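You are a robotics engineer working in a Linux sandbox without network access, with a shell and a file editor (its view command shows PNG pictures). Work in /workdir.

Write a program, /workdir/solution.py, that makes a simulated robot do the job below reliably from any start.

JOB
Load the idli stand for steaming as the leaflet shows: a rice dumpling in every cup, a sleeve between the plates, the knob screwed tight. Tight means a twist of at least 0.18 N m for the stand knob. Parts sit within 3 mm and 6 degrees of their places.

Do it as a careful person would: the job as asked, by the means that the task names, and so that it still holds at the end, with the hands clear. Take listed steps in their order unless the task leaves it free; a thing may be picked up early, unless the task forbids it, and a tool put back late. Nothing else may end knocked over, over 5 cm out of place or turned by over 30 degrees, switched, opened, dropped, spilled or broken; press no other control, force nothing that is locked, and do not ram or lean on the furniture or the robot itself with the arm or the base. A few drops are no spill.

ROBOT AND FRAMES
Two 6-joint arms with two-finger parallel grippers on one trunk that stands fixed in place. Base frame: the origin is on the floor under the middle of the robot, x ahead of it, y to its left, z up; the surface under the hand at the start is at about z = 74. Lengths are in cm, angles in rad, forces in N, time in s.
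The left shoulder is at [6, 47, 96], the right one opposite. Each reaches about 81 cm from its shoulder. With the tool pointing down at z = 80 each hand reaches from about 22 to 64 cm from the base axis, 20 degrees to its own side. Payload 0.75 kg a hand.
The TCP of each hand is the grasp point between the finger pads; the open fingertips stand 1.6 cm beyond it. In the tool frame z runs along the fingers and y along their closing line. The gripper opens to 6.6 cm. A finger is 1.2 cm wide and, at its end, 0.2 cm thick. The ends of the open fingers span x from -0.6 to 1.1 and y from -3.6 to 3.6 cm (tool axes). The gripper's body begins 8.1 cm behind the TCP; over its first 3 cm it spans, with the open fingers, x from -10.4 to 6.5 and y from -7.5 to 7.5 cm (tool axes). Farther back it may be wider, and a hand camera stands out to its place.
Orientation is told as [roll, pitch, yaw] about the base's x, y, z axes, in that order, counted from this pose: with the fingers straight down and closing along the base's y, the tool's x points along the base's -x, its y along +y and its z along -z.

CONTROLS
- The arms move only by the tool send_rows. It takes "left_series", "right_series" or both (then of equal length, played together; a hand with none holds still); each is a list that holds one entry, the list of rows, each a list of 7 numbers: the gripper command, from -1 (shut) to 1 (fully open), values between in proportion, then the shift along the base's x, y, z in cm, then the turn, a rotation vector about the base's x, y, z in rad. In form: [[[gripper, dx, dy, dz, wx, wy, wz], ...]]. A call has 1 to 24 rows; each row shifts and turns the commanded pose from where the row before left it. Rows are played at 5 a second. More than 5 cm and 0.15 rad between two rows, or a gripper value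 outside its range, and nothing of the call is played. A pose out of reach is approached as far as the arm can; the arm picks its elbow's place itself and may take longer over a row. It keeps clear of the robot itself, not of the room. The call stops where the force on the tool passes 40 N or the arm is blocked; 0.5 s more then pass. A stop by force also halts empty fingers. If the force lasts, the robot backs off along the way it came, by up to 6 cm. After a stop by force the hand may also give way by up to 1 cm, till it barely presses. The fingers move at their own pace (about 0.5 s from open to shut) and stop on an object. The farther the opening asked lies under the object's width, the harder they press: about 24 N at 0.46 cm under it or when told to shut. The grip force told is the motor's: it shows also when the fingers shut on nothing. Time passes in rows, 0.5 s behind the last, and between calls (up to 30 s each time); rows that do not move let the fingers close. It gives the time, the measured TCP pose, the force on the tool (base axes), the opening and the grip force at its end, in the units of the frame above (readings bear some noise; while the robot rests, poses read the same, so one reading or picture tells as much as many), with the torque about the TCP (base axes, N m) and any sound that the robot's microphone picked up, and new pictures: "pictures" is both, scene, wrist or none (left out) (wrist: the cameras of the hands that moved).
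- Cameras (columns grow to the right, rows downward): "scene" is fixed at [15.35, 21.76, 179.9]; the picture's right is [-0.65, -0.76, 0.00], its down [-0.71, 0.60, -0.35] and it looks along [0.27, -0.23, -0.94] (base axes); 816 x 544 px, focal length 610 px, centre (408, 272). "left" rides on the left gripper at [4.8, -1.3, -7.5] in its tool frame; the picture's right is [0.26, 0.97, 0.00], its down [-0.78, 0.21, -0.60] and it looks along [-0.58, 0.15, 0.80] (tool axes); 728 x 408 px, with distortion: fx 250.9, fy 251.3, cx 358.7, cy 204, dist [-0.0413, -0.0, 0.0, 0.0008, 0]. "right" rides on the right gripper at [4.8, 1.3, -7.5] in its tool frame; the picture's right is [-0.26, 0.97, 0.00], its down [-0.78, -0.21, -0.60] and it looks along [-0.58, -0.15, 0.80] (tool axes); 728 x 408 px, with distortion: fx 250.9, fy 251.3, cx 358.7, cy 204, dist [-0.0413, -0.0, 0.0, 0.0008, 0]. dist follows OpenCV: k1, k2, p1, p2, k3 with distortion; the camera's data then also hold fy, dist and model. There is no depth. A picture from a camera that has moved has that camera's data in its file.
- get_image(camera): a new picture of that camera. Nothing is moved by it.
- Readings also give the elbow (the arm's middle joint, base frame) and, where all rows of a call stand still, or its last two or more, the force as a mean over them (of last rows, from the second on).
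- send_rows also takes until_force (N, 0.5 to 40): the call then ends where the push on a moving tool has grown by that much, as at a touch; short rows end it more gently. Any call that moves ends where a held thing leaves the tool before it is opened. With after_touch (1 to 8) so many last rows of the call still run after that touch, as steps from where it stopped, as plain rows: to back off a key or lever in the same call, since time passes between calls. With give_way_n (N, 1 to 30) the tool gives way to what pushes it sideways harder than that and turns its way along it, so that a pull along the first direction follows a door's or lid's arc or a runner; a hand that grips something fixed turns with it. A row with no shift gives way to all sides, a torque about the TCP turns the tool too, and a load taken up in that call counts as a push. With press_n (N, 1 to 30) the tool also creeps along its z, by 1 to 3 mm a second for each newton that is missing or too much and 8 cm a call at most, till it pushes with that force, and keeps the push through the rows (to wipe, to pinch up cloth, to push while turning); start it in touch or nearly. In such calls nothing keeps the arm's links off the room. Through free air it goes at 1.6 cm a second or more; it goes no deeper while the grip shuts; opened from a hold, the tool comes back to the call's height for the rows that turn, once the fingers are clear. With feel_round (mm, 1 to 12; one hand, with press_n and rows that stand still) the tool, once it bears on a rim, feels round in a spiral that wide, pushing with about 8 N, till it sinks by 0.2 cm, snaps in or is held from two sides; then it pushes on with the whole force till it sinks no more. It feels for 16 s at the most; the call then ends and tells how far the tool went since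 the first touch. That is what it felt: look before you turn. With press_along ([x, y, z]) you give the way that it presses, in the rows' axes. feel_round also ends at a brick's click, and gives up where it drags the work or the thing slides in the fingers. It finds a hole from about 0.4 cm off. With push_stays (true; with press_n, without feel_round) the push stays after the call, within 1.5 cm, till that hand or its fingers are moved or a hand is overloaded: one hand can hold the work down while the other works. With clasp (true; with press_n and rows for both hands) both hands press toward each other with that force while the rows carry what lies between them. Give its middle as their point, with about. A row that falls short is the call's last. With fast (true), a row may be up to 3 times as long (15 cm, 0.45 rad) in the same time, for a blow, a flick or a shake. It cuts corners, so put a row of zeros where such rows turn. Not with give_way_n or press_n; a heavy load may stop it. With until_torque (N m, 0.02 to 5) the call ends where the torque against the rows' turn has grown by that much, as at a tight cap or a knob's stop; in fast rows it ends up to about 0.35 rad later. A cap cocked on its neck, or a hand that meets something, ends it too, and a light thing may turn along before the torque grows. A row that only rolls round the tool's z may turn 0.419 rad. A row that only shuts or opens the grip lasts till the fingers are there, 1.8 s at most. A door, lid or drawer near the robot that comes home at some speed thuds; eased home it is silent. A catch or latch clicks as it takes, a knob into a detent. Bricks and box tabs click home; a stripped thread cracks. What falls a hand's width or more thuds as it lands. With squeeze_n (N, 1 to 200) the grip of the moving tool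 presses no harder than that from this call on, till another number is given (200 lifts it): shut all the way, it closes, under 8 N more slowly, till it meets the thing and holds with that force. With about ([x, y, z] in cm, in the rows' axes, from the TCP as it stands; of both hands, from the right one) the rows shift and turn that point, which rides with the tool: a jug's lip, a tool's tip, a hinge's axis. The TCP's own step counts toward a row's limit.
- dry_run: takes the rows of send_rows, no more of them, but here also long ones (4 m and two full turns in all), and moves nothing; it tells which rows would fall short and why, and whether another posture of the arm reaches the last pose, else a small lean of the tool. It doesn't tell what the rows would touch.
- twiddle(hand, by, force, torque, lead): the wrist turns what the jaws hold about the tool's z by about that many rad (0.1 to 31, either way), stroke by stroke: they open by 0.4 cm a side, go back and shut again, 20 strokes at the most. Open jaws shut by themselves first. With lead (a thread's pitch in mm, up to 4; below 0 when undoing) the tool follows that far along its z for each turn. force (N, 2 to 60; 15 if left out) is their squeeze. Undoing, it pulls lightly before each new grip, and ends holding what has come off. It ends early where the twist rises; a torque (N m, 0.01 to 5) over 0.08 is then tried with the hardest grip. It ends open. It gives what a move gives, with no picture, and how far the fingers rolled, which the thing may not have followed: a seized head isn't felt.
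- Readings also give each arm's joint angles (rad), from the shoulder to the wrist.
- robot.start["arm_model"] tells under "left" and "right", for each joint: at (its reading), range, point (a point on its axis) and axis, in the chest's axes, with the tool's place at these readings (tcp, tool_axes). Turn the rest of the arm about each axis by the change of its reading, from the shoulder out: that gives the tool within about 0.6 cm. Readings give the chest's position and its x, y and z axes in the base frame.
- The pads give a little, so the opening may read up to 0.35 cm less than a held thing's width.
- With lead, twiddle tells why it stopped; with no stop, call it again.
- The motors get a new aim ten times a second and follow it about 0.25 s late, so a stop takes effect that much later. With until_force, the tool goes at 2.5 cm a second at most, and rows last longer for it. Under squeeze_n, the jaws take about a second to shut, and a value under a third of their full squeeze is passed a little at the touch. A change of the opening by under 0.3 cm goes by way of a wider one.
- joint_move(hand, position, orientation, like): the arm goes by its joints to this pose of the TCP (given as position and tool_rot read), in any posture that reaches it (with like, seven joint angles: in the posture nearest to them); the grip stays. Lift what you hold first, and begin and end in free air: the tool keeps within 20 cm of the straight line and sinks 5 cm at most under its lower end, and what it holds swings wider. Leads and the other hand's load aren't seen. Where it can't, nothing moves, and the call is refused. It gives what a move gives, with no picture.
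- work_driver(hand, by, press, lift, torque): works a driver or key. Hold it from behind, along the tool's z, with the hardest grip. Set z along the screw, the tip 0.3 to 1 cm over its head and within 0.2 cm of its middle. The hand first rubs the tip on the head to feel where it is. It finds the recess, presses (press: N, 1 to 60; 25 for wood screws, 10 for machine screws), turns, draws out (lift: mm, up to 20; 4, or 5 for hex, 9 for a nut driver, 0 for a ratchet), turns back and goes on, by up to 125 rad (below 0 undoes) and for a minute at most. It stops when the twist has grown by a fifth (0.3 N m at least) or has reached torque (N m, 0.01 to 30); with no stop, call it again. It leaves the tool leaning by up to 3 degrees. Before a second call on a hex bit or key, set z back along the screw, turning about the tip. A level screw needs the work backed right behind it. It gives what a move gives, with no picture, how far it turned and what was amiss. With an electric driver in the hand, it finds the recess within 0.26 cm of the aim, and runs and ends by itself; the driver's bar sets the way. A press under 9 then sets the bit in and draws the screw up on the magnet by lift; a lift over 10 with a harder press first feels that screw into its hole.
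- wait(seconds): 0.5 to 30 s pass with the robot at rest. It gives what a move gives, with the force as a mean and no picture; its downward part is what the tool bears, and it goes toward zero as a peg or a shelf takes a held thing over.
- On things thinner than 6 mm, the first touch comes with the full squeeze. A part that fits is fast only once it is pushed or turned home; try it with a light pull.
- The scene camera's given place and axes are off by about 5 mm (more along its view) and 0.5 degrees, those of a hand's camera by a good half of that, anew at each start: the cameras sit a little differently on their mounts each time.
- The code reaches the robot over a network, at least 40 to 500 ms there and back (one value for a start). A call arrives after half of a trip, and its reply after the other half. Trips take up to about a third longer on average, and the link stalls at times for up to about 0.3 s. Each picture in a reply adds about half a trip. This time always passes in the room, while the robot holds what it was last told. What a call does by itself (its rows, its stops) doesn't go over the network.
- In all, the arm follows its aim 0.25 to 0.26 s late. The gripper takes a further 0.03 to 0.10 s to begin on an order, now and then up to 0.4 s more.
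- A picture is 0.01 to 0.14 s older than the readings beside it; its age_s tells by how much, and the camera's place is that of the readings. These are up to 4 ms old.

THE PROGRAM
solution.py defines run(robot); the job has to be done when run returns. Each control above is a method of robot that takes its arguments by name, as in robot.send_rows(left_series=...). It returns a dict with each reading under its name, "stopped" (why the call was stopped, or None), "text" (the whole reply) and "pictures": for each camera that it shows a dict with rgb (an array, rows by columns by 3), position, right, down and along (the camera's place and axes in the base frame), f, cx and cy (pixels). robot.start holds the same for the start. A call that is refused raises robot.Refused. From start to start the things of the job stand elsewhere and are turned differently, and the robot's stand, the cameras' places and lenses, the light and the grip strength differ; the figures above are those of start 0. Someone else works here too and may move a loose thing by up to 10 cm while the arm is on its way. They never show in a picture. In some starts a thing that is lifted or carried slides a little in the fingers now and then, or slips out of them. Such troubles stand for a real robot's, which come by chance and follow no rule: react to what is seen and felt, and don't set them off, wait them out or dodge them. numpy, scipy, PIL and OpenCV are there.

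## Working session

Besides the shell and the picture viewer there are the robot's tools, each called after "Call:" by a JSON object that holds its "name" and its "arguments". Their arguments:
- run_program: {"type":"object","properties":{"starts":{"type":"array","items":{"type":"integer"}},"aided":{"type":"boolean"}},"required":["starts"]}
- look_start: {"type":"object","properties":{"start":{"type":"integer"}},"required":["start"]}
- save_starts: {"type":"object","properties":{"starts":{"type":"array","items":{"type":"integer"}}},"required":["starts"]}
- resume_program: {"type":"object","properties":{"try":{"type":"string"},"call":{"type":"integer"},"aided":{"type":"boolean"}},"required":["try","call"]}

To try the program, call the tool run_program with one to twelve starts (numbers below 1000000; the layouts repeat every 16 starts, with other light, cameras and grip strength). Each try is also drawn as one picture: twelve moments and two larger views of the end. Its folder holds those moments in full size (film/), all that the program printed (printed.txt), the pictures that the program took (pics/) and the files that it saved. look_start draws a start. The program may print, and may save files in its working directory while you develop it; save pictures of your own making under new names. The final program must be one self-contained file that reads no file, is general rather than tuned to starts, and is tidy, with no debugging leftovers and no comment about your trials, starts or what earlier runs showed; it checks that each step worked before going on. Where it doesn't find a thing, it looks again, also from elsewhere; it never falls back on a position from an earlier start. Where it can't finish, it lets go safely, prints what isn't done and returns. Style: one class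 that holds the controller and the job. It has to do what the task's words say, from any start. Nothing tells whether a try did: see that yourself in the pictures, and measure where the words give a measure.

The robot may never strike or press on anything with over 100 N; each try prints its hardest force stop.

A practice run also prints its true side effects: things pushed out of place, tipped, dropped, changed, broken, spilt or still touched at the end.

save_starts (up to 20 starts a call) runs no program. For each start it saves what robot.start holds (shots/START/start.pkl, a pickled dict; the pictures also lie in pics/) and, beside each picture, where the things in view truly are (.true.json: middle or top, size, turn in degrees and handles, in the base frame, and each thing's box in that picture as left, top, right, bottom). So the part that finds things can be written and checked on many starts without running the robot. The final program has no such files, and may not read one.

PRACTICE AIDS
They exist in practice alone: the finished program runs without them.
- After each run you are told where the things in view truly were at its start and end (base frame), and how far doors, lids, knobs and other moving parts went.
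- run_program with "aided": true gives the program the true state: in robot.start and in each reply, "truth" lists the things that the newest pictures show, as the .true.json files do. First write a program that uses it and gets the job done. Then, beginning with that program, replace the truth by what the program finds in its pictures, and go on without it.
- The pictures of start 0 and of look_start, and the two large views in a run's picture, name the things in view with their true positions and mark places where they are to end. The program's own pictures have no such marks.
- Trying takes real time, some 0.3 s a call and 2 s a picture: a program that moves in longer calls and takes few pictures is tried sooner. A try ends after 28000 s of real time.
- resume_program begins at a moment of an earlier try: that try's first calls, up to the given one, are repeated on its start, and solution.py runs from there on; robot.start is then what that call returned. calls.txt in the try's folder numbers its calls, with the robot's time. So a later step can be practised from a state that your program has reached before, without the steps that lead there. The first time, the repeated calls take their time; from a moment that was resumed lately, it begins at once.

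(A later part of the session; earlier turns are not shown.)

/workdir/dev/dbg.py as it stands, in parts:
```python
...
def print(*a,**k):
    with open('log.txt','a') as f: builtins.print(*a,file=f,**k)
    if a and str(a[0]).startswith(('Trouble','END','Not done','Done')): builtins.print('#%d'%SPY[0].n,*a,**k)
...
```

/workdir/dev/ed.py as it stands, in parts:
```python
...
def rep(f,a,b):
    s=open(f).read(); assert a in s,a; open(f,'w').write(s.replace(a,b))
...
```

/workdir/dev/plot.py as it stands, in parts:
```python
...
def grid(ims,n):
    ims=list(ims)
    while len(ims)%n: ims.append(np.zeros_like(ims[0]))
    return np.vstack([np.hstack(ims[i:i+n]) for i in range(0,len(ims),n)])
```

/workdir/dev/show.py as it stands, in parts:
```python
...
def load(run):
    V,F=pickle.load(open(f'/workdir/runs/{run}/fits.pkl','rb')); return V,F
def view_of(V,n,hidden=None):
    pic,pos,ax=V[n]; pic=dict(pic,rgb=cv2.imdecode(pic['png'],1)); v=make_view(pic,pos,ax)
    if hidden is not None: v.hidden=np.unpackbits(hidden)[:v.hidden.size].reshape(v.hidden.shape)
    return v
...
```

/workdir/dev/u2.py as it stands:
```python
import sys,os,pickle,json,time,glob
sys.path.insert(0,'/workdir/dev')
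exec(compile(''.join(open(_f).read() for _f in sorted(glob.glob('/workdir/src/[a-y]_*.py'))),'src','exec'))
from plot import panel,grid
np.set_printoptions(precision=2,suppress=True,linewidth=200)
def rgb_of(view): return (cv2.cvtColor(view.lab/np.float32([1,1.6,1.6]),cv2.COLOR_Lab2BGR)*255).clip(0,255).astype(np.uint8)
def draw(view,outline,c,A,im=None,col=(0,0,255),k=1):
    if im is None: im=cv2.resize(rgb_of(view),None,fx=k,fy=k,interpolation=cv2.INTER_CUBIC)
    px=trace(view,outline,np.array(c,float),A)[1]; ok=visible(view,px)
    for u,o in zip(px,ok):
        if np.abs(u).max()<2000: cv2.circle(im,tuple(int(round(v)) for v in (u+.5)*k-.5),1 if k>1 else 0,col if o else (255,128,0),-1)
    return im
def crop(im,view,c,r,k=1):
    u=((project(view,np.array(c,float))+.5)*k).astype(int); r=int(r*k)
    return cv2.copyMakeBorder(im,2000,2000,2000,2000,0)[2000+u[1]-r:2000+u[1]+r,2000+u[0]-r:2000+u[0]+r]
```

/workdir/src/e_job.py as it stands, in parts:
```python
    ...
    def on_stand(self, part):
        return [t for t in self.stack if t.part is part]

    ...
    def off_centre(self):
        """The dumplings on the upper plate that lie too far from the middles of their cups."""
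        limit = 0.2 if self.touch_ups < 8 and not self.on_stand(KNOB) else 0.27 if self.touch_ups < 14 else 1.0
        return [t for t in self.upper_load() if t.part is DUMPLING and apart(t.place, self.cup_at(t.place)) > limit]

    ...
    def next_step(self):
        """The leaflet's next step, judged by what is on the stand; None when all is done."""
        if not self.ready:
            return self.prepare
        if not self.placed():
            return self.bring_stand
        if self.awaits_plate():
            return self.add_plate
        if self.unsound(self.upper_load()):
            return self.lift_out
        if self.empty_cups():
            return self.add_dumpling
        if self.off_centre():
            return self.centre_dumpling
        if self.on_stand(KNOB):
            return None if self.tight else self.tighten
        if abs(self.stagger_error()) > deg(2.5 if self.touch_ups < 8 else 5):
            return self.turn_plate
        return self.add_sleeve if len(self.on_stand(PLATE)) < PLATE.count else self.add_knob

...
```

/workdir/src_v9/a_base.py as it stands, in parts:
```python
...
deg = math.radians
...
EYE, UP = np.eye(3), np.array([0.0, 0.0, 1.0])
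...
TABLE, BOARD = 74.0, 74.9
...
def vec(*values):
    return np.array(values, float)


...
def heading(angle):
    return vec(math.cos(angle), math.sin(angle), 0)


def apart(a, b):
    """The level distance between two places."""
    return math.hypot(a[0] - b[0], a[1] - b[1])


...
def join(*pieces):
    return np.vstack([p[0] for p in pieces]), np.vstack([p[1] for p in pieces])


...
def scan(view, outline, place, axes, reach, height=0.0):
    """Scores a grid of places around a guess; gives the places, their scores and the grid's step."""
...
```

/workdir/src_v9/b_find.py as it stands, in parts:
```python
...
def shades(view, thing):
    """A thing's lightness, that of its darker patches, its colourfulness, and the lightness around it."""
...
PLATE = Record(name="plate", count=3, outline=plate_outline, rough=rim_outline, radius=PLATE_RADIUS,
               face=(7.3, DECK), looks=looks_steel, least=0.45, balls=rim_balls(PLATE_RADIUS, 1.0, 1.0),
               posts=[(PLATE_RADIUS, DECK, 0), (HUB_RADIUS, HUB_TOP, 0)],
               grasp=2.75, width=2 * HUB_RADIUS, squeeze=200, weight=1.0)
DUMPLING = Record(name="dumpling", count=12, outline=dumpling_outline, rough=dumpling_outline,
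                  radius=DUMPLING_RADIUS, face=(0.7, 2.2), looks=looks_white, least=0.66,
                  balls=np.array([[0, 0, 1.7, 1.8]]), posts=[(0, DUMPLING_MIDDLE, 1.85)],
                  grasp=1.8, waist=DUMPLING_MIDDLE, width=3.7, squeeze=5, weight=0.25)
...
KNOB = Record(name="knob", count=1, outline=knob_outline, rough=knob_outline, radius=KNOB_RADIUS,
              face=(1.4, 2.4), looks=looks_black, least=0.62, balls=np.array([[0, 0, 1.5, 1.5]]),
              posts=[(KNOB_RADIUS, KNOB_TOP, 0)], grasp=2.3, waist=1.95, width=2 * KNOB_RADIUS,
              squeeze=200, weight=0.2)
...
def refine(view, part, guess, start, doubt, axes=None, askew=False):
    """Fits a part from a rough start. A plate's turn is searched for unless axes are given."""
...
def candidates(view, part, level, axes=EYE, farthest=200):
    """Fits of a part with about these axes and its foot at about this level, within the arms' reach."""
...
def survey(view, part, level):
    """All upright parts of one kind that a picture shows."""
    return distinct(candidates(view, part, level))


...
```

```bash
cd /workdir && cat > dev/cen5.py <<'E'
import glob,re,numpy as np
G=[];C=[]
for run in sorted(glob.glob('runs/029_*')+glob.glob('runs/03[0-9]_*')):
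    prev=None; step=None
    for l in open(run+'/log.txt'):
        if l.startswith('=='): step=l.split()[-1]
        if l.startswith('   gauged'):
            d=eval(l[l.index('['):])
            for g in d:
                if g[1] is not None: G.append((*g[0],*g[1],step=='centre_dumpling'))
            if step=='centre_dumpling' and prev:
                k=[i for i,g in enumerate(prev) if np.hypot(*g[0])>.195]
                m=[g[0] for g in d if all(np.hypot(*np.subtract(g[0],p[0]))>.06 for p in prev)]
                if k and len(m)==1: C.append((*prev[k[0]][0],*m[0]))
            prev=d
G=np.array(G); e=G[:,2:4]-G[:,:2]; print(len(G),'err mean',e.mean(0),'sd',e.std(0))
m=np.hypot(*G[:,:2].T); t=np.hypot(*G[:,2:4].T)
for a,b in ((0,.1),(.1,.15),(.15,.17),(.17,.2),(.2,.25),(.25,1)):
    s=(m>=a)&(m<b); print(a,b,s.sum(),'true mean %.2f max %.2f'%(t[s].mean(),t[s].max()),(t[s]>.27).sum())
print('slope',(G[:,2:4]*G[:,:2]).sum()/(G[:,:2]**2).sum())
C=np.array(C); print(len(C),'after centre: rms',np.sqrt((C[:,2:]**2).sum(1).mean()),'mean',C[:,2:].mean(0),'slope',(C[:,:2]*C[:,2:]).sum()/(C[:,:2]**2).sum()); print(np.sort(np.hypot(*C[:,2:].T)).round(2))
E
python3 dev/cen5.py; grep -c "== .*centre_dumpling" runs/03[01]_*/log.txt | cut -d: -f2 | tr '\n' ' '
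```

```text
773 err mean [-0.01016818  0.0327555 ] sd [0.05625066 0.06224592]
0 0.1 357 true mean 0.09 max 0.25 0
0.1 0.15 196 true mean 0.12 max 0.28 2
0.15 0.17 76 true mean 0.15 max 0.27 1
0.17 0.2 73 true mean 0.18 max 0.29 5
0.2 0.25 38 true mean 0.21 max 0.37 7
0.25 1 33 true mean 0.32 max 0.43 25
slope 0.8888647992368399
56 after centre: rms 0.15142772910816943 mean [-0.00321429  0.01410714] slope 0.03405081157374734
[0.03 0.04 0.04 0.04 0.04 0.04 0.04 0.04 0.05 0.06 0.06 0.06 0.06 0.08
 0.09 0.09 0.09 0.09 0.1  0.1  0.1  0.1  0.11 0.11 0.11 0.11 0.11 0.12
 0.12 0.13 0.13 0.14 0.14 0.14 0.14 0.15 0.15 0.16 0.16 0.16 0.16 0.16
 0.18 0.18 0.18 0.19 0.19 0.19 0.21 0.22 0.22 0.25 0.26 0.26 0.3  0.4 ]
2 3 2 3 2 2 1 1 2 1 3 2 0 0 2 6 2 0 1 2 4 6 4 2 
```

```bash
cd /workdir && sed -i "s/glob.glob('runs\/029_\*')+glob.glob('runs\/03\[0-9\]_\*')/glob.glob('runs\/%s_*'%__import__('sys').argv[1])/" dev/cen5.py && for r in 029 030 031; do python3 dev/cen5.py $r | head -1; done; grep -h "Trouble" runs/031_*/log.txt | sort | uniq -c; for s in 84; do grep "^==\|Trouble\|SLIP\|searched\|pose\|set aside" runs/031_start$s/log.txt | cut -c1-200; done
```

```text
271 err mean [-0.00601476  0.03630996] sd [0.05957711 0.06886829]
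240 err mean [-0.00958333  0.031     ] sd [0.05540601 0.05800718]
262 err mean [-0.015       0.03068702] sd [0.05301411 0.05850805]
      2 Trouble: the dumpling is not where it was.
      1 Trouble: the knob is not where it was.
      8 Trouble: the right arm was stopped.
== #28 t=58 bring_stand
== #56 t=99 add_plate
== #87 t=161 add_dumpling
== #101 t=189 add_dumpling
== #116 t=216 add_dumpling
== #132 t=244 add_dumpling
   searched #141 t=264 [53.  -6.5 74.9] True [('sleeve', array([ 64.79, -17.58,  74.91]), array([0., 0., 1.])), ('sleeve', array([64.02, -8.48, 74.91]), array([0., 0., 1.]))] missing [0, 0, 5, 0, 1]
   pose #151 4 [ 56.5  -22.63  76.89] (array([ 56.65, -22.45,  75.31]), array([0., 0., 1.]), np.True_) []
== #151 t=298 add_dumpling
== #170 t=334 centre_dumpling
== #187 t=365 add_sleeve
== #212 t=414 add_plate
== #241 t=471 add_dumpling
   pose #250 4 [ 50.19 -15.99  76.96] (array([ 50.29, -15.95,  75.25]), array([0., 0., 1.]), np.True_) [(50.4, -16.1, 76.6, 161.0, 0)]
== #250 t=491 add_dumpling
  #257 send_rows stopped in row 4 (right hand): the held thing left the tool; the commanded pose is now the measured one ['stopped in row 4 (right hand): the held thing left the tool; the commanded po
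   SLIP 505.1 [20.89, 25.26, 101.41] [50.6, -15.96, 81.02]
Trouble: the right arm was stopped.
== #257 t=505 recover
   searched #274 t=533 [49.89 -9.56 75.12] True [('sleeve', array([64.02, -8.48, 74.91]), array([0., 0., 1.]))] missing [0, 0, 4, 0, 1]
   searched #281 t=555 [ 49.97 -22.33  75.08] True [('sleeve', array([64.02, -8.48, 74.91]), array([0., 0., 1.])), ('knob', array([ 65.74, -26.79,  75.34]), array([ 0.99, -0.02,  0.15]))] missing [0, 
== #281 t=555 add_dumpling
   pose #290 4 [ 59.08 -30.23  76.84] (array([ 58.9 , -30.06,  75.33]), array([0., 0., 1.]), np.True_) [(59.0, -30.4, 76.6, 38.0, 0)]
== #290 t=581 add_dumpling
== #307 t=612 add_dumpling
   pose #318 4 [ 50.64 -28.67  76.87] (array([ 50.54, -28.7 ,  75.29]), array([0., 0., 1.]), np.True_) [(50.7, -28.9, 76.6, -99.0, 0)]
== #318 t=635 add_dumpling
== #332 t=661 add_dumpling
   pose #341 4 [ 50.49 -15.95  76.86] (array([ 50.43, -16.  ,  75.24]), array([0., 0., 1.]), np.True_) [(50.6, -16.2, 76.6, 162.0, 0)]
== #341 t=680 add_dumpling
  #349 send_rows stopped in row 14 (right hand): the held thing left the tool; the commanded pose is now the measured one ['heard: thud', 'stopped in row 14 (right hand): the held thing left the tool;
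   SLIP 697.3 [20.9, 25.34, 101.4] [40.19, -8.62, 87.12]
Trouble: the right arm was stopped.
== #349 t=697 recover
   searched #366 t=724 [ 43.71 -21.96  75.13] True [('sleeve', array([64.02, -8.48, 74.91]), array([0., 0., 1.])), ('knob', array([ 65.74, -26.79,  75.34]), array([ 0.99, -0.02,  0.15]))] missing [0, 
   searched #373 t=738 [ 44.06 -28.38  75.08] True [('sleeve', array([64.02, -8.48, 74.91]), array([0., 0., 1.])), ('knob', array([ 65.74, -26.79,  75.34]), array([ 0.99, -0.02,  0.15]))] missing [0, 
== #373 t=738 add_dumpling
   pose #378 2 [50.58 -9.1  76.72] None [(50.0, -9.7, 76.6, 111.0, 0)]
   set aside #393 dumpling [ 31. -22.  74.] [(31.0, -22.4, 75.7, 14.0, 0)]
== #393 t=774 add_dumpling
   pose #402 4 [ 50.38 -22.34  76.83] (array([ 50.12, -22.34,  75.24]), array([0., 0., 1.]), np.True_) [(50.2, -22.5, 76.6, -149.0, 0)]
== #402 t=792 add_dumpling
== #415 t=815 add_dumpling
   pose #425 4 [ 45.7  -12.38  76.7 ] (array([ 45.4 , -12.46,  75.18]), array([0., 0., 1.]), np.True_) [(45.6, -12.7, 76.6, -169.0, 0)]
== #425 t=839 add_dumpling
== #444 t=873 add_sleeve
== #469 t=916 add_plate
== #501 t=978 add_dumpling
   pose #516 6 [ 44.09 -28.54  76.85] (array([ 44.1 , -28.53,  75.23]), array([0., 0., 1.]), np.True_) [(44.2, -28.7, 76.6, -119.0, 0)]
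== #516 t=1011 add_dumpling
  #526 send_rows stopped in row 14 (right hand): the held thing left the tool; the commanded pose is now the measured one ['heard: thud', 'stopped in row 14 (right hand): the held thing left the tool;
   SLIP 1033.6 [20.91, 25.29, 101.37] [41.77, -23.84, 97.2]
Trouble: the right arm was stopped.
== #526 t=1034 recover
   searched #543 t=1061 [ 44.08 -15.62  74.94] True [('knob', array([ 65.74, -26.79,  75.34]), array([ 0.99, -0.02,  0.15]))] missing [0, 0, 0, 0, 0]
== #543 t=1061 add_dumpling
   pose #558 6 [ 43.98 -28.83  76.81] (array([ 44.1 , -28.82,  75.23]), array([0., 0., 1.]), np.True_) [(44.2, -29.0, 76.6, -119.0, 0)]
== #558 t=1092 add_dumpling
== #574 t=1127 add_dumpling
   pose #581 3 [ 43.93 -15.77  76.82] (array([ 43.74, -15.94,  75.19]), array([0., 0., 1.]), np.True_) [(43.9, -16.0, 76.6, 141.0, 0)]
== #581 t=1143 add_dumpling
== #597 t=1170 add_dumpling
   pose #612 6 [ 43.65 -22.14  76.86] (array([ 43.68, -22.17,  75.21]), array([0., 0., 1.]), np.True_) [(43.7, -22.3, 76.6, -169.0, 0)]
== #612 t=1203 add_dumpling
== #626 t=1229 add_dumpling
   pose #641 6 [ 31.04 -21.63  76.67] (array([ 30.99, -22.33,  74.21]), array([0., 0., 1.]), np.True_) [(31.0, -22.4, 75.7, 14.0, 0)]
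== #641 t=1265 add_dumpling
== #664 t=1319 centre_dumpling
== #684 t=1360 add_knob
Trouble: the knob is not where it was.
== #688 t=1371 recover
   searched #708 t=1408 [ 65.74 -26.79  75.34] True [('knob', array([ 66.37, -26.56,  74.95]), array([0., 0., 1.]))] missing [0, 0, 0, 0, 0]
== #708 t=1408 add_knob
   set aside #724 knob [ 31. -22.  74.] [(31.1, -21.9, 75.6, 49.0, 0)]
== #745 t=1475 tighten
== #929 t=1714 end
```

```bash
cd /workdir && python3 - <<'E'
import sys; sys.path.insert(0,'dev')
from ed import *
rep(J,"limit = 0.2 if self.touch_ups < 8 and not self.on_stand(KNOB) else 0.27 if self.touch_ups < 14 else 1.0",
"limit = 0.18 if self.touch_ups < 10 and not self.on_stand(KNOB) else 0.26 if self.touch_ups < 16 else 1.0")
rep(J,"deg(2.5 if self.touch_ups < 8 else 5)","deg(2.5 if self.touch_ups < 10 else 5)")
E
cd dev && cat > g7.py <<'E'
from show import *
V,F=load('031_start84'); ks=[k for k in sorted(V) if V[k][1][2]>150]; print(ks)
ims=[]
for k in ks[:2]:
    v=view_of(V,k); fs=u2.survey(v,DUMPLING,BOARD); print(k,len(fs),[round(f.quality,2) for f in fs])
    c=u2.candidates(v,DUMPLING,BOARD)
    for f in c[:14]: print('   ',f.place,round(f.quality,2),f.sure,vars(u2.shades(v,f)))
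    im=cv2.resize(rgb_of(v),None,fx=3,fy=3)
    for f in fs: draw(v,dumpling_outline,f.place,EYE,im,k=3)
    ims.append(crop(im,v,vec(52,-20,76),300,3).copy())
cv2.imwrite('/workdir/dev/a.png',grid(ims,2))
E
python3 g7.py; sed -n 1,78p ../src/b_find.py
```

```text
[3, 28, 134, 265, 357, 534, 695]
3 4 [np.float64(0.94), np.float64(0.88), np.float64(0.73), np.float64(0.7)]
    [ 56.33 -10.25  74.96] 0.94 True {'light': np.float32(99.845566), 'dark': np.float32(99.806656), 'colour': np.float32(0.0015656078), 'around': np.float32(95.30771)}
    [40.42 -7.29 74.9 ] 0.7 True {'light': np.float32(76.234695), 'dark': np.float32(48.800667), 'colour': np.float32(0.26447996), 'around': np.float32(69.437546)}
    [44.01 27.24 74.95] 0.73 True {'light': np.float32(76.63156), 'dark': np.float32(70.472084), 'colour': np.float32(0.03338786), 'around': np.float32(82.208115)}
    [ 56.76 -16.69  74.95] 0.88 True {'light': np.float32(99.85101), 'dark': np.float32(99.74983), 'colour': np.float32(0.000687309), 'around': np.float32(96.20674)}
28 5 [np.float64(0.96), np.float64(0.91), np.float64(0.88), np.float64(0.73), np.float64(0.72)]
    [56.66 -9.7  74.94] 0.96 True {'light': np.float32(99.8526), 'dark': np.float32(99.80394), 'colour': np.float32(0.002130648), 'around': np.float32(94.743324)}
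    [44.65 27.72 74.93] 0.73 True {'light': np.float32(75.471405), 'dark': np.float32(68.983765), 'colour': np.float32(0.032166928), 'around': np.float32(80.45177)}
    [ 57.03 -16.12  74.91] 0.91 True {'light': np.float32(99.88223), 'dark': np.float32(99.77945), 'colour': np.float32(0.0009754726), 'around': np.float32(95.665535)}
    [ 27.73 -50.6   74.88] 0.72 True {'light': np.float32(62.0592), 'dark': np.float32(60.75756), 'colour': np.float32(0.075542554), 'around': np.float32(43.872368)}
    [43.63 -9.27 74.93] 0.88 True {'light': np.float32(99.928894), 'dark': np.float32(99.82053), 'colour': np.float32(0.00027248787), 'around': np.float32(92.795425)}


# ---------------------------------------------------------------- finding the parts

def upright(axes):
    return axes[2, 2] > 0.85


def middle_of(thing):
    """The point of a thing's axis at which it is held."""
    return thing.place + (thing.part.grasp if upright(thing.axes) else thing.part.waist) * thing.axes[:, 2]


def shades(view, thing):
    """A thing's lightness, that of its darker patches, its colourfulness, and the lightness around it."""
    part = thing.part
    radius, middle = part.face[0], thing.place + part.face[1] * UP
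    if not upright(thing.axes):
        radius, middle = 0.4, middle_of(thing)
    face, around = (sample(view.lab, project(view, middle + ring(r, 0, 24)[0])[None])[0]
                    for r in (radius, 1.25 * part.radius + 0.3))
    light, a, b = np.median(face, axis=0)
    return Record(light=light, dark=np.percentile(face[:, 0], 25), colour=math.hypot(a, b) / (light + 16),
                  around=np.median(around[:, 0]))


def looks_white(shade):
    return shade.light > 35 and shade.colour < 0.6 and shade.light > 0.9 * shade.around


def looks_steel(shade):
    return shade.light > 15 and shade.colour < 0.5


def looks_black(shade):
    """Judged by the darker patches, as a glossy face may mirror the light."""
    return shade.dark < 0.66 * shade.around or shade.dark < 27 and shade.colour < 0.32


def rim_balls(radius, z, size):
    return np.c_[ring(radius - size, z, 16)[0], np.full(16, size)]


# face: a ring where its colour is taken; least: the fit's quality that counts; balls and posts: the shape for
# keeping clear; grasp, waist and width: where it is held, upright or fallen, and how wide it is there;
# squeeze and weight in N.
STAND = Record(name="stand", count=1, outline=stand_outline, rough=stand_outline, radius=BASE_RADIUS,
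               face=(4.5, 0.4), looks=looks_steel, least=0.5, balls=rim_balls(BASE_RADIUS, 0.5, 0.5),
               posts=[(BASE_RADIUS, 0.6, 0), (ROD_RADIUS, ROD_TOP, 0)],
               grasp=12.5, width=2 * ROD_RADIUS, squeeze=200, weight=4.5)
PLATE = Record(name="plate", count=3, outline=plate_outline, rough=rim_outline, radius=PLATE_RADIUS,
               face=(7.3, DECK), looks=looks_steel, least=0.45, balls=rim_balls(PLATE_RADIUS, 1.0, 1.0),
               posts=[(PLATE_RADIUS, DECK, 0), (HUB_RADIUS, HUB_TOP, 0)],
               grasp=2.75, width=2 * HUB_RADIUS, squeeze=200, weight=1.0)
DUMPLING = Record(name="dumpling", count=12, outline=dumpling_outline, rough=dumpling_outline,
                  radius=DUMPLING_RADIUS, face=(0.7, 2.2), looks=looks_white, least=0.66,
                  balls=np.array([[0, 0, 1.7, 1.8]]), posts=[(0, DUMPLING_MIDDLE, 1.85)],
                  grasp=1.8, waist=DUMPLING_MIDDLE, width=3.7, squeeze=5, weight=0.25)
SLEEVE = Record(name="sleeve", count=2, outline=sleeve_outline, rough=sleeve_outline, radius=SLEEVE_RADIUS,
                face=(0.85, SLEEVE_TOP), looks=looks_steel, least=0.5, balls=np.array([[0, 0, 1.1, 1.1]]),
                posts=[(SLEEVE_RADIUS, SLEEVE_TOP, 0)], grasp=1.25, waist=0.9, width=2 * SLEEVE_RADIUS,
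                squeeze=200, weight=0.3)
KNOB = Record(name="knob", count=1, outline=knob_outline, rough=knob_outline, radius=KNOB_RADIUS,
              face=(1.4, 2.4), looks=looks_black, least=0.62, balls=np.array([[0, 0, 1.5, 1.5]]),
              posts=[(KNOB_RADIUS, KNOB_TOP, 0)], grasp=2.3, waist=1.95, width=2 * KNOB_RADIUS,
              squeeze=200, weight=0.2)


def resting_poses(part, fallen):
    """A part's axes and the height of its foot for each way it may rest."""
    poses = [(EYE, 0.0)]
    if fallen and part is SLEEVE:
        poses += [(rz(k * TAU / 12) @ ry(deg(90)), 1.05) for k in range(6)]
    if fallen and part is KNOB:
        poses += [(rz(k * TAU / 12) @ ry(deg(83)), 1.3) for k in range(12)] + [(ry(deg(180)), KNOB_TOP)]
    return poses
```

View /workdir/dev/a.png

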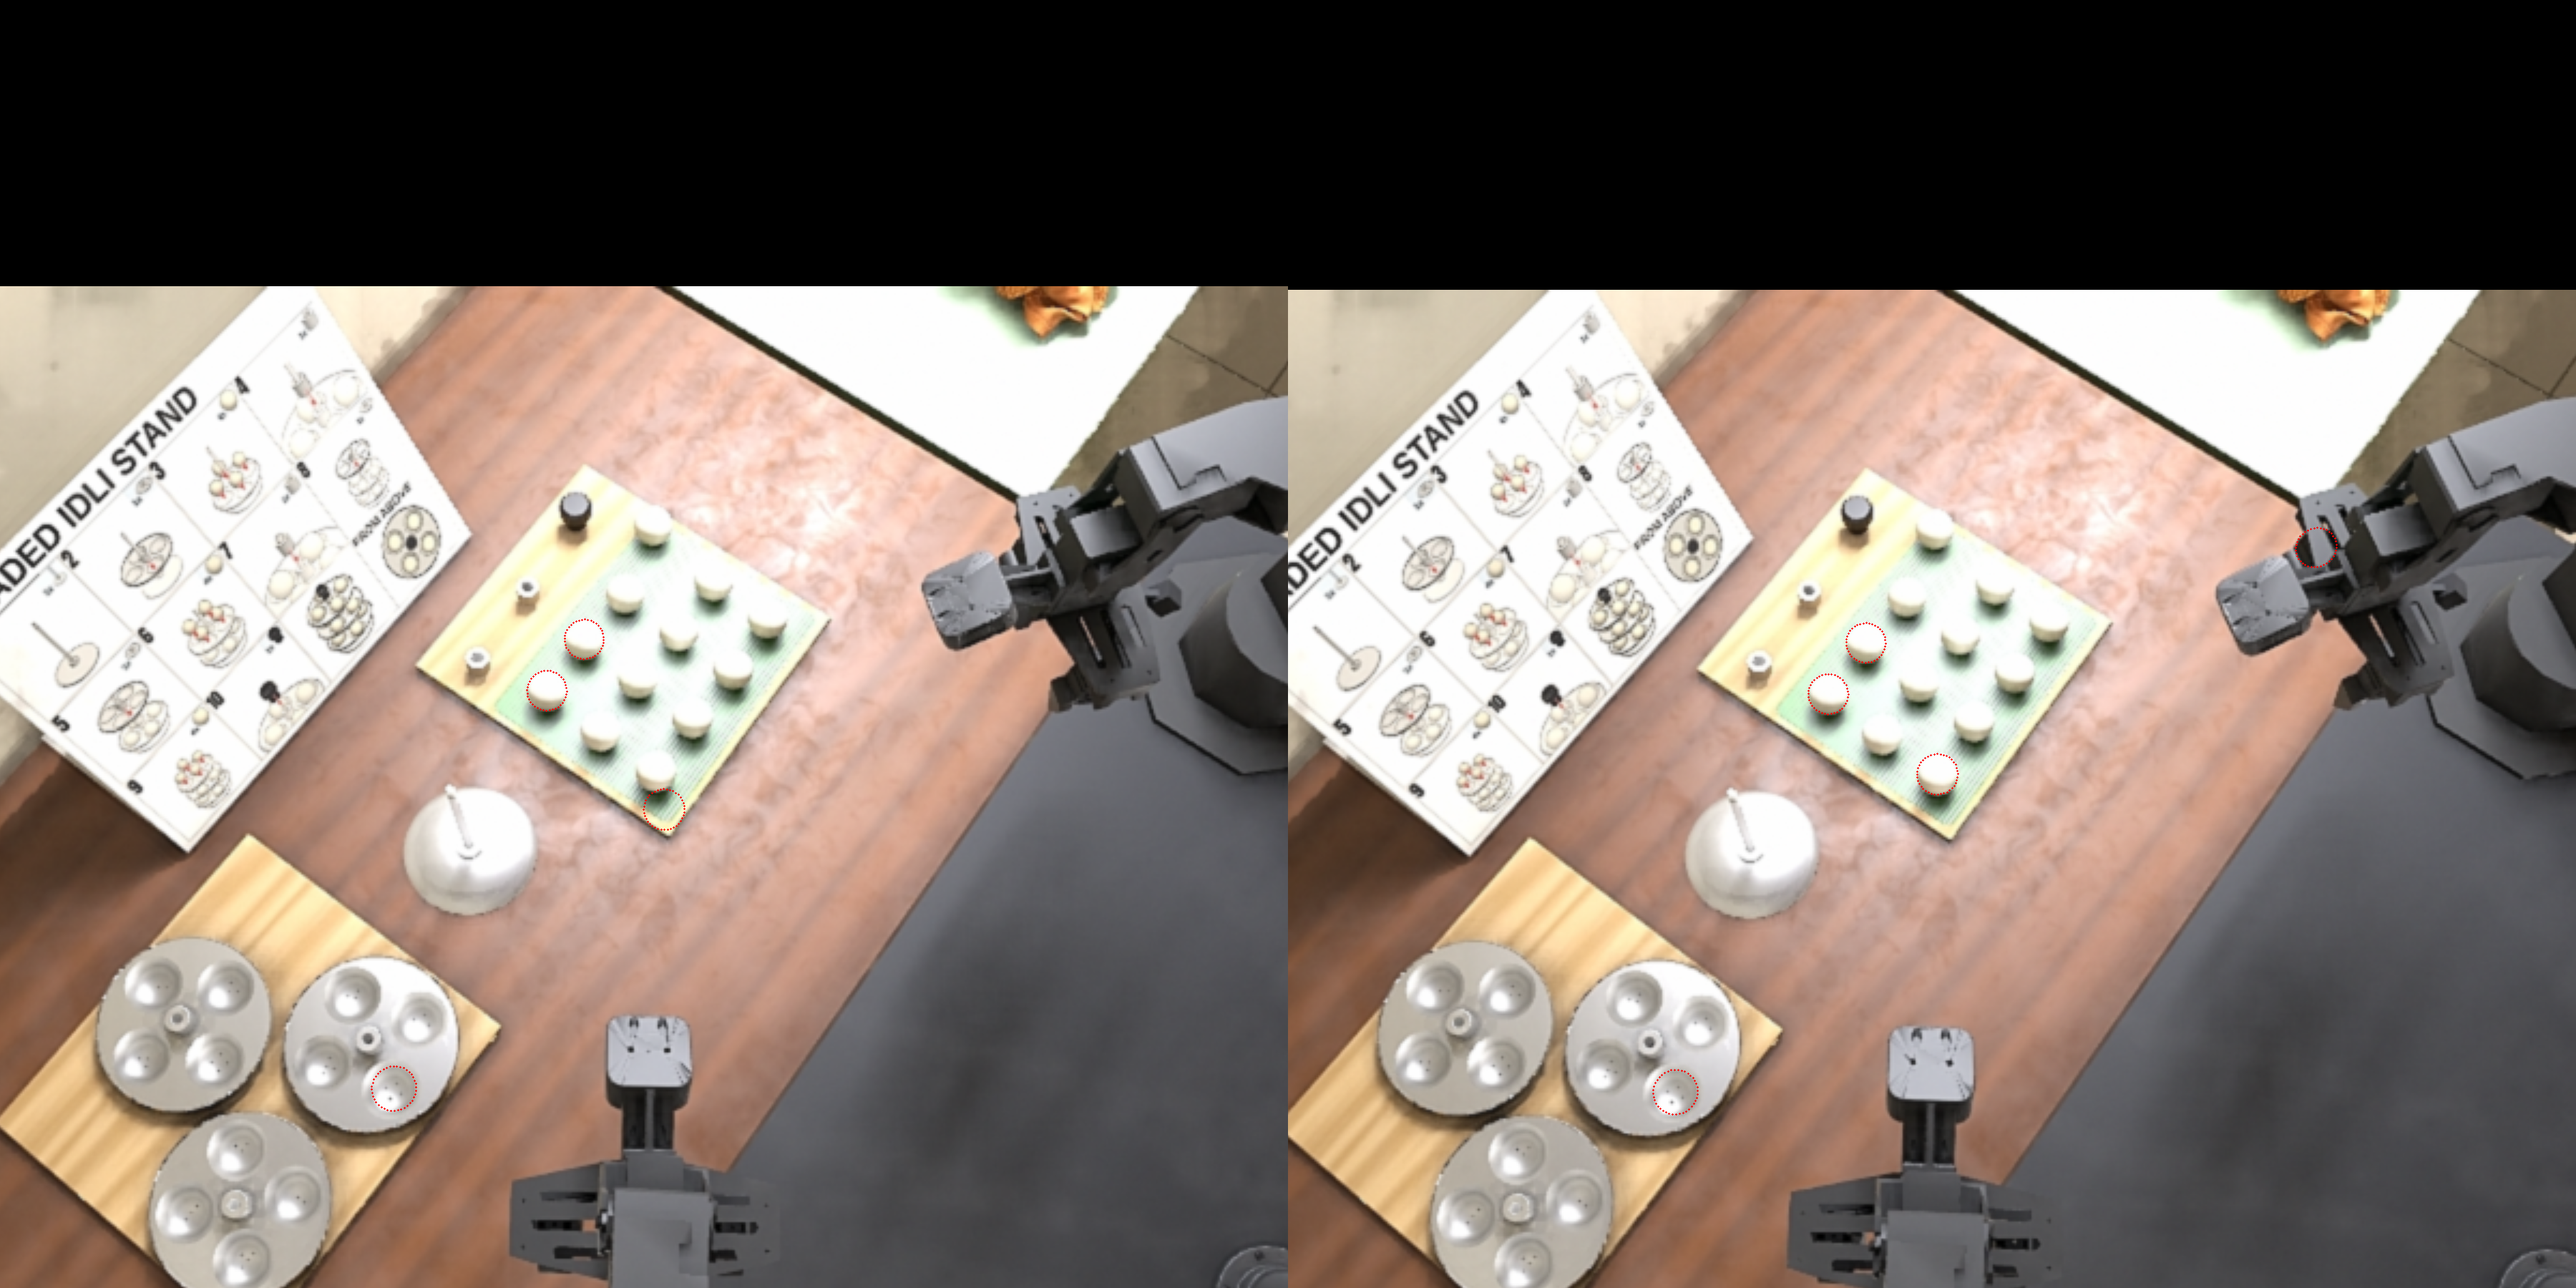

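```bash
cd /workdir && sed -n 230,275p src/b_find.py && grep -n "^def make_view" -A22 src/a_base.py && grep -n "^def edge_score" -A75 src/a_base.py
```

```text
def candidates(view, part, level, axes=EYE, farthest=200):
    """Fits of a part with about these axes and its foot at about this level, within the arms' reach."""
    tiles = [vec(x, y, level) for x, y in itertools.product(np.arange(20, 72, 6.0), np.arange(-60, 67, 6.0))]
    tiles = [tile for tile in tiles if (tile - view.position) @ view.axes[2] > 6
             and norm(tile - view.position) < farthest and visible(view, project(view, tile + ring(3, 0, 8)[0])).any()]
    if not tiles:
        return []
    places, scores, _ = zip(*(scan(view, part.rough, tile, axes, 3.1) for tile in tiles))
    count, lean = (40 if part.radius < 3 else 10, 0.01) if upright(axes) else (10, 0.15)
    doubt = [1, 1, 0.5, lean, lean, 0.1 if part is PLATE else lean]
    fits = [refine(view, part, start, start, doubt, None if upright(axes) else axes)
            for start in peaks(np.vstack(places), np.concatenate(scores), 0.7 * part.radius, count)]
    return [f for f in fits if f.sure and f.seen > 0.6]


def distinct(fits):
    """The best of each cluster of fits, the best first."""
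    found = []
    for f in sorted(fits, key=lambda f: -f.quality):
        if all(apart(middle_of(f), middle_of(g)) > 0.85 * (f.part.radius + g.part.radius) for g in found):
            found.append(f)
    return found


def survey(view, part, level):
    """All upright parts of one kind that a picture shows."""
    return distinct(candidates(view, part, level))


def survey_views(views, part, levels, fallen):
    """The parts of one kind on which several pictures agree, resting on one of some levels close together."""
    found = []
    for view, (axes, height) in itertools.product(views, resting_poses(part, fallen)):
        doubt = [0.2] * 3 + [0.01 if upright(axes) else 0.06] * 3
        for f, level in itertools.product(candidates(view, part, np.mean(levels) + height, axes, 32), levels):
            sight_line = f.place - view.position
            place = view.position + sight_line * (level + height - view.position[2]) / sight_line[2]
            fits = [g for g in (refine(each, part, place, place, doubt, f.axes) for each in views) if g.seen > 0.6]
            if len(fits) > 1:
                quality = np.mean([g.quality * (1 if g.sure else 0.7) for g in fits]) + 0.03 * upright(axes)
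                place = np.mean([g.place for g in fits], axis=0)
                found.append(Record(part=part, place=place, axes=f.axes, quality=quality))
    return distinct([f for f in found if f.quality > 0.66])
249:def make_view(picture, position, axes):
250-    """A picture with its camera (axes as rows), prepared for finding edges."""
251-    lab = cv2.cvtColor(picture["rgb"].astype(np.float32) / 255, cv2.COLOR_RGB2Lab)
252-    return Record(position=position, axes=axes, tensors={},
253-                  focal=vec(picture["f"], picture.get("fy", picture["f"])),
254-                  centre=vec(picture["cx"], picture["cy"]) - 0.5,
255-                  lens=np.array(picture.get("dist", np.zeros(5)), float),
256-                  lab=cv2.GaussianBlur(lab * np.float32([1, 1.6, 1.6]), (0, 0), 0.6),
257-                  hidden=np.zeros(lab.shape[:2], np.uint8))
258-
259-
260-def project(view, points):
261-    local = (points - view.position) @ view.axes.T
262-    x = local[..., :2] / np.maximum(local[..., 2:], 1e-3)
263-    r2, k = np.minimum((x * x).sum(-1, keepdims=True), 5.0), view.lens
264-    bent = x * (1 + r2 * (k[0] + r2 * (k[1] + r2 * k[4])))
265-    bent += 2 * x * (x[..., :1] * k[3] + x[..., 1:] * k[2]) + r2 * k[[3, 2]]
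266-    return bent * view.focal + view.centre
267-
268-
269-def hide(view, bodies, margin=3):
270-    """The view without the pixels that these convex bodies (sets of points) cover."""
271-    hidden = view.hidden.copy()
303:def edge_score(view, pixels, normals, blur):
304-    """From 0 to 1: how well each row of pixels lies on edges that run across the normals."""
305-    if blur not in view.tensors:
306-        smooth = cv2.GaussianBlur(view.lab, (0, 0), blur)
307-        gx, gy = (cv2.Sobel(smooth, -1, dx, 1 - dx, scale=blur / 8) for dx in (1, 0))
308-        view.tensors[blur] = np.dstack([(gx * gx).sum(2), (gx * gy).sum(2), (gy * gy).sum(2)])
309-    t, (nx, ny) = sample(view.tensors[blur], pixels), normals.T
310-    across = np.maximum(nx * nx * t[..., 0] + 2 * nx * ny * t[..., 1] + ny * ny * t[..., 2], 0)
311-    along = np.maximum(t[..., 0] + t[..., 2] - across, 0)
312-    strength, seen = np.maximum(np.sqrt(across) - 1.5 * np.sqrt(along), 0), visible(view, pixels)
313-    return (seen * strength / (strength + 1.5)).sum(-1) / np.maximum(seen.sum(-1), 0.6 * len(normals))
314-
315-
316-def scan(view, outline, place, axes, reach, height=0.0):
317-    """Scores a grid of places around a guess; gives the places, their scores and the grid's step."""
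318-    points, _, normals = trace(view, outline, place, axes)
319-    scale = view.focal[0] / norm(place - view.position)
320-    step = max(2 / scale, reach / 16)
321-    level, upright = (np.arange(-round(r / step), round(r / step) + 1) * step for r in (reach, height))
322-    places = place + np.stack(np.meshgrid(level, level, upright), -1).reshape(-1, 3)
323-    blur, skip = round(np.clip(1.4 * step * scale, 2, 8)) / 2, max(1, len(points) // 90)
324-    return places, edge_score(view, project(view, places[:, None] + points[::skip]), normals[::skip], blur), step
325-
326-
327-def peaks(places, scores, spacing, count):
328-    found = []
329-    while len(found) < count and scores.max() > 0:
330-        best = int(np.argmax(scores))
331-        found.append(places[best])
332-        scores = np.where(np.linalg.norm(places - places[best], axis=1) < spacing, 0, scores)
333-    return found
334-
335-
336-def nearest_edges(view, pixels, normals, width):
337-    """Each pixel's offset along its normal to the best edge within width, and that edge's weight."""
338-    steps = np.arange(-width - 1, width + 1.01, 0.5)
339-    line, along = pixels[:, None] + steps[:, None] * normals[:, None], normals[:, None, ::-1] * [-1, 1]
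340-    profile = sum(sample(view.lab, line + k * along) for k in (-1, 0, 1)) / 3
341-    slope, steps = np.linalg.norm(profile[:, 2:] - profile[:, :-2], axis=2), steps[2:-2]
342-    is_peak = (slope[:, 1:-1] >= slope[:, :-2]) & (slope[:, 1:-1] >= slope[:, 2:])
343-    best = np.argmax(np.sqrt(slope[:, 1:-1]) * is_peak * np.exp(-0.5 * (steps / width) ** 2), 1)
344-    row = np.arange(len(best))
345-    a, b, c = (slope[row, best + k] for k in range(3))
346-    offset = steps[best] + 0.25 * np.clip((a - c) / np.minimum(a - 2 * b + c, -1e-6), -1, 1)
347-    return offset, visible(view, pixels) * is_peak[row, best] * b * b / (b * b + 4)
348-
349-
350-def fit(view, outline, place, axes, doubt, widths=(5, 3, 2, 2), start=None, slack=0.0):
351-    """Fits an outline to the picture's edges. doubt: how far off the guess may be, in three
352-    shifts and three turns. slack: how far the true edges may stray from the outline.
353-    The result's quality is the share of the visible outline that lies on edges."""
354-    slack *= view.focal[0] / norm(place - view.position)
355-    doubt = np.maximum(np.array(doubt, float), 1e-6)
356-    change = np.zeros(6) if start is None else np.r_[start - place, 0, 0, 0]
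357-    for width in widths:
358-        at = place + change[:3]
359-        points, pixels, normals = trace(view, outline, at, rot(change[3:]) @ axes)
360-        offset, weight = nearest_edges(view, pixels, normals, width + slack)
361-        motions = list(EYE) + [np.cross(axis, points) for axis in EYE]
362-        J = np.stack([((project(view, at + points + 1e-3 * m) - pixels) * normals).sum(1)
363-                      for m in motions], 1) * 1e3 * doubt
364-        step = np.zeros(6)
365-        for _ in range(5):
366-            w = weight / (1 + ((offset - J @ step) / (0.3 * width + slack)) ** 2) ** 2
367-            H = J.T @ (J * w[:, None]) + np.eye(6)
368-            step = np.linalg.solve(H, J.T @ (w * offset) - change / doubt)
369-        change = change + step * doubt
370-    seen = visible(view, pixels)
371-    return Record(place=place + change[:3], axes=rot(change[3:]) @ axes, seen=seen.mean(),
372-                  quality=(weight * (np.abs(offset - J @ step) < 0.9 + slack)).sum() / max(seen.sum(), 0.3 * len(seen)),
373-                  cov=np.linalg.inv(H) * np.outer(doubt, doubt))
```

```bash
cd /workdir && ls shots | wc -l; ls shots | sort -n | tr '\n' ' '; ls shots/0 shots/0/pics; cd dev; cat > g8.py <<'E'
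from show import *
import os
from multiprocessing import Pool
def one(run):
    V,F=load(run); k=[k for k in sorted(V) if V[k][1][2]>150][0]; v=view_of(V,k)
    fs=u2.survey(v,DUMPLING,BOARD); ps=u2.survey(v,PLATE,BOARD)
    return '%s d%d (min %.2f) p%d (min %.2f)'%(run[9:],len(fs),min([f.quality for f in fs]+[1]),len(ps),min([f.quality for f in ps]+[1]))
if __name__=='__main__':
    runs=[r.split('/')[-2] for r in sorted(glob.glob('/workdir/runs/02[6-9]_*/fits.pkl')+glob.glob('/workdir/runs/03*/fits.pkl'))]
    with Pool(2) as P: print('; '.join(P.map(one,runs)))
E
time python3 g8.py
```

```text
16
0 1 2 3 4 5 6 7 8 9 10 11 12 13 14 15 shots/0:
pics
start.pkl

shots/0/pics:
000_left.json
000_left.png
000_left.true.json
000_right.json
000_right.png
000_right.true.json
000_scene.json
000_scene.png
000_scene.true.jsonmultiprocessing.pool.RemoteTraceback: 
"""
Traceback (most recent call last):
  File "/workdir/dev/g8.py", line 5, in one
    V,F=load(run); k=[k for k in sorted(V) if V[k][1][2]>150][0]; v=view_of(V,k)
                     ~~~~~~~~~~~~~~~~~~~~~~~~~~~~~~~~~~~~~~~~^^^
IndexError: list index out of range
"""

The above exception was the direct cause of the following exception:

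Traceback (most recent call last):
  File "/workdir/dev/g8.py", line 10, in <module>
    with Pool(2) as P: print('; '.join(P.map(one,runs)))
                                       ~~~~~^^^^^^^^^^
IndexError: list index out of range

real	0m43.484s
user	1m19.926s
sys	0m2.075s
```

Call:
{"name": "save_starts", "arguments": {"starts": [1000,1001,1002,1003,1004,1005,1006,1007,1008,1009,1010,1011,1012,1013,1014,1015,1016,1017,1018,1019]}}

```text
shots/1000: start.pkl, pics/000_scene.true.json, pics/000_right.true.json, pics/000_left.true.json
shots/1001: start.pkl, pics/000_scene.true.json, pics/000_right.true.json, pics/000_left.true.json
shots/1002: start.pkl, pics/000_scene.true.json, pics/000_right.true.json, pics/000_left.true.json
shots/1003: start.pkl, pics/000_scene.true.json, pics/000_right.true.json, pics/000_left.true.json
shots/1004: start.pkl, pics/000_scene.true.json, pics/000_right.true.json, pics/000_left.true.json
shots/1005: start.pkl, pics/000_scene.true.json, pics/000_right.true.json, pics/000_left.true.json
shots/1006: start.pkl, pics/000_scene.true.json, pics/000_right.true.json, pics/000_left.true.json
shots/1007: start.pkl, pics/000_scene.true.json, pics/000_right.true.json, pics/000_left.true.json
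shots/1008: start.pkl, pics/000_scene.true.json, pics/000_right.true.json, pics/000_left.true.json
shots/1009: start.pkl, pics/000_scene.true.json, pics/000_right.true.json, pics/000_left.true.json
shots/1010: start.pkl, pics/000_scene.true.json, pics/000_right.true.json, pics/000_left.true.json
shots/1011: start.pkl, pics/000_scene.true.json, pics/000_right.true.json, pics/000_left.true.json
shots/1012: start.pkl, pics/000_scene.true.json, pics/000_right.true.json, pics/000_left.true.json
shots/1013: start.pkl, pics/000_scene.true.json, pics/000_right.true.json, pics/000_left.true.json
shots/1014: start.pkl, pics/000_scene.true.json, pics/000_right.true.json, pics/000_left.true.json
shots/1015: start.pkl, pics/000_scene.true.json, pics/000_right.true.json, pics/000_left.true.json
shots/1016: start.pkl, pics/000_scene.true.json, pics/000_right.true.json, pics/000_left.true.json
shots/1017: start.pkl, pics/000_scene.true.json, pics/000_right.true.json, pics/000_left.true.json
shots/1018: start.pkl, pics/000_scene.true.json, pics/000_right.true.json, pics/000_left.true.json
shots/1019: start.pkl, pics/000_scene.true.json, pics/000_right.true.json, pics/000_left.true.json
```

```bash
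cd /workdir/dev && sed -i 's/V,F=load(run); k=\[k for k in sorted(V) if V\[k\]\[1\]\[2\]>150\]\[0\]; v=view_of(V,k)/V,F=load(run)\n    if 3 not in V: return ""\n    v=view_of(V,3)/' g8.py && time python3 g8.py
```

```text
32 d12 (min 0.81) p3 (min 0.74); 33 d11 (min 0.77) p1 (min 0.87); 34 d12 (min 0.92) p3 (min 0.75); 35 d12 (min 0.92) p3 (min 0.76); 36 d12 (min 0.86) p3 (min 0.77); 37 d12 (min 0.91) p3 (min 0.73); 38 d11 (min 0.67) p4 (min 0.51); 39 d12 (min 0.91) p3 (min 0.79); 44 d11 (min 0.92) p3 (min 0.76); 45 d10 (min 0.88) p3 (min 0.74); 46 d12 (min 0.88) p3 (min 0.73); 47 d12 (min 0.90) p3 (min 0.71); 48 d14 (min 0.67) p3 (min 0.81); 51 d12 (min 0.90) p3 (min 0.75); 53 d12 (min 0.72) p3 (min 0.80); 54 d12 (min 0.92) p3 (min 0.71); 56 d11 (min 0.90) p3 (min 0.72); 57 d11 (min 0.85) p3 (min 0.79); 58 d12 (min 0.88) p3 (min 0.80); 59 d12 (min 0.92) p3 (min 0.79); 60 d12 (min 0.90) p3 (min 0.77); 61 d11 (min 0.92) p3 (min 0.72); 62 d9 (min 0.85) p3 (min 0.66); 63 d12 (min 0.92) p3 (min 0.71); 48 d14 (min 0.67) p3 (min 0.81); 54 d12 (min 0.92) p3 (min 0.72); 61 d11 (min 0.92) p3 (min 0.72); 63 d12 (min 0.92) p3 (min 0.70); 39 d12 (min 0.91) p3 (min 0.78); 45 d10 (min 0.88) p3 (min 0.74); 48 d14 (min 0.67) p3 (min 0.81); 57 d11 (min 0.90) p3 (min 0.78); 63 d12 (min 0.92) p3 (min 0.71); 64 d12 (min 0.87) p3 (min 0.78); 65 d12 (min 0.89) p3 (min 0.75); 66 d12 (min 0.90) p3 (min 0.70); 67 d13 (min 0.66) p3 (min 0.85); 68 d12 (min 0.87) p3 (min 0.74); 69 d12 (min 0.91) p3 (min 0.75); 70 d12 (min 0.91) p3 (min 0.80); 71 d12 (min 0.91) p3 (min 0.84); 72 d15 (min 0.67) p3 (min 0.86); 73 d11 (min 0.88) p3 (min 0.70); 74 d10 (min 0.92) p3 (min 0.86); 75 d11 (min 0.88) p4 (min 0.46); 76 d12 (min 0.91) p3 (min 0.76); 77 d11 (min 0.87) p3 (min 0.69); 78 d12 (min 0.87) p3 (min 0.77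); 79 d11 (min 0.88) p3 (min 0.77); 80 d11 (min 0.87) p3 (min 0.76); 81 d12 (min 0.85) p3 (min 0.82); 82 d11 (min 0.90) p3 (min 0.75); 73 d11 (min 0.89) p3 (min 0.70); 83 d12 (min 0.71) p3 (min 0.76); 84 d4 (min 0.70) p3 (min 0.77); 85 d13 (min 0.74) p3 (min 0.84); 86 d13 (min 0.71) p3 (min 0.79); 87 d12 (min 0.91) p4 (min 0.46); 88 d12 (min 0.67) p3 (min 0.74); 89 d11 (min 0.88) p3 (min 0.75); 90 d15 (min 0.68) p3 (min 0.86); 91 d12 (min 0.89) p3 (min 0.76); 92 d15 (min 0.67) p3 (min 0.73); 93 d10 (min 0.85) p3 (min 0.67)
real	0m41.993s
user	1m19.728s
sys	0m2.024s
```

```bash
cd /workdir/dev && cat > g9.py <<'E'
from show import *
import os
def truth(n):
    T=json.load(open('/workdir/shots/%d/pics/000_scene.true.json'%(n%16))); T=T if isinstance(T,list) else T.get('things',T); return T
if __name__=='__main__':
  ims=[]
  for run in ('027_start62','030_start74','031_start93','031_start84','026_start33','029_start45'):
    V,F=load(run); v=view_of(V,28 if 28 in V and V[28][1][2]>150 else 3); fs=u2.survey(v,DUMPLING,BOARD); ps=u2.survey(v,PLATE,BOARD)
    im=cv2.resize(rgb_of(v),None,fx=2,fy=2,interpolation=cv2.INTER_CUBIC)
    for f in fs: draw(v,dumpling_outline,f.place,EYE,im,k=2)
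    for f in ps: draw(v,plate_outline,f.place,f.axes,im,k=2)
    print(run,len(fs),len(ps))
    for t in truth(int(run[9:])):
        if 'dumpl' in t['name'] and all(apart(t['centre'],f.place)>2 for f in fs):
            g=vec(*t['centre'][:2],BOARD); r=max((u2.refine(v,DUMPLING,g+d,g+d,[1,1,.5,.01,.01,.01]) for d in [0*UP]+[.5*heading(k) for k in range(6)]),key=lambda f:f.quality)
            s=u2.scan(v,dumpling_outline,r.place,EYE,.3)[1].max(); print('   missed',g,r.place,'q %.2f'%r.quality,r.sure,'scan %.2f'%s,{k:round(float(x),2) for k,x in vars(u2.shades(v,r)).items()})
    ims.append(crop(im,v,vec(52,-20,76),250,2).copy())
  cv2.imwrite('/workdir/dev/a.png',grid([cv2.resize(i,(500,500)) for i in ims],3))
E
python3 g9.py
```

```text
027_start62 10 3
   missed [ 44.3 -10.1  74.9] [ 44.11 -10.36  74.87] q 0.90 True scan 0.62 {'light': 77.87, 'dark': 70.85, 'colour': 0.09, 'around': 51.64}
   missed [ 50.9 -23.2  74.9] [ 50.65 -23.46  74.91] q 0.88 True scan 0.57 {'light': 82.26, 'dark': 77.18, 'colour': 0.07, 'around': 63.58}
030_start74 10 3
   missed [ 43.4 -25.2  74.9] [ 43.15 -25.05  74.94] q 0.86 True scan 0.37 {'light': 92.62, 'dark': 82.78, 'colour': 0.02, 'around': 74.22}
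   missed [ 49.9 -25.6  74.9] [ 49.64 -25.47  74.94] q 0.89 True scan 0.45 {'light': 92.25, 'dark': 84.09, 'colour': 0.03, 'around': 70.45}
031_start93 10 3
   missed [ 50.6 -25.3  74.9] [ 50.02 -25.68  74.88] q 0.86 True scan 0.70 {'light': 88.76, 'dark': 84.33, 'colour': 0.12, 'around': 64.86}
031_start84 5 3
   missed [ 43.9 -15.9  74.9] [ 44.   -15.65  74.89] q 0.79 True scan 0.32 {'light': 99.91, 'dark': 99.86, 'colour': 0.0, 'around': 96.27}
   missed [ 43.7 -22.3  74.9] [ 43.77 -22.03  74.93] q 0.80 True scan 0.29 {'light': 99.88, 'dark': 99.82, 'colour': 0.0, 'around': 93.51}
   missed [ 44.2 -28.7  74.9] [ 44.18 -28.43  74.87] q 0.66 True scan 0.24 {'light': 99.86, 'dark': 99.78, 'colour': 0.0, 'around': 98.87}
   missed [50.  -9.7 74.9] [50.14 -9.43 74.97] q 0.85 True scan 0.34 {'light': 99.87, 'dark': 99.82, 'colour': 0.0, 'around': 96.24}
   missed [ 50.4 -16.1  74.9] [ 50.51 -15.84  74.95] q 0.59 False scan 0.19 {'light': 99.81, 'dark': 99.7, 'colour': 0.0, 'around': 98.81}
   missed [ 50.3 -22.5  74.9] [ 50.24 -22.23  74.94] q 0.69 True scan 0.26 {'light': 99.83, 'dark': 99.74, 'colour': 0.0, 'around': 98.62}
   missed [ 50.7 -28.9  74.9] [ 50.67 -28.66  74.9 ] q 0.53 False scan 0.27 {'light': 99.92, 'dark': 99.84, 'colour': 0.0, 'around': 99.55}
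026_start33 11 2
   missed [44.  -6.8 74.9] [43.98 -7.09 74.79] q 0.64 False scan 0.52 {'light': 91.09, 'dark': 43.06, 'colour': 0.03, 'around': 42.98}
029_start45 12 3
```

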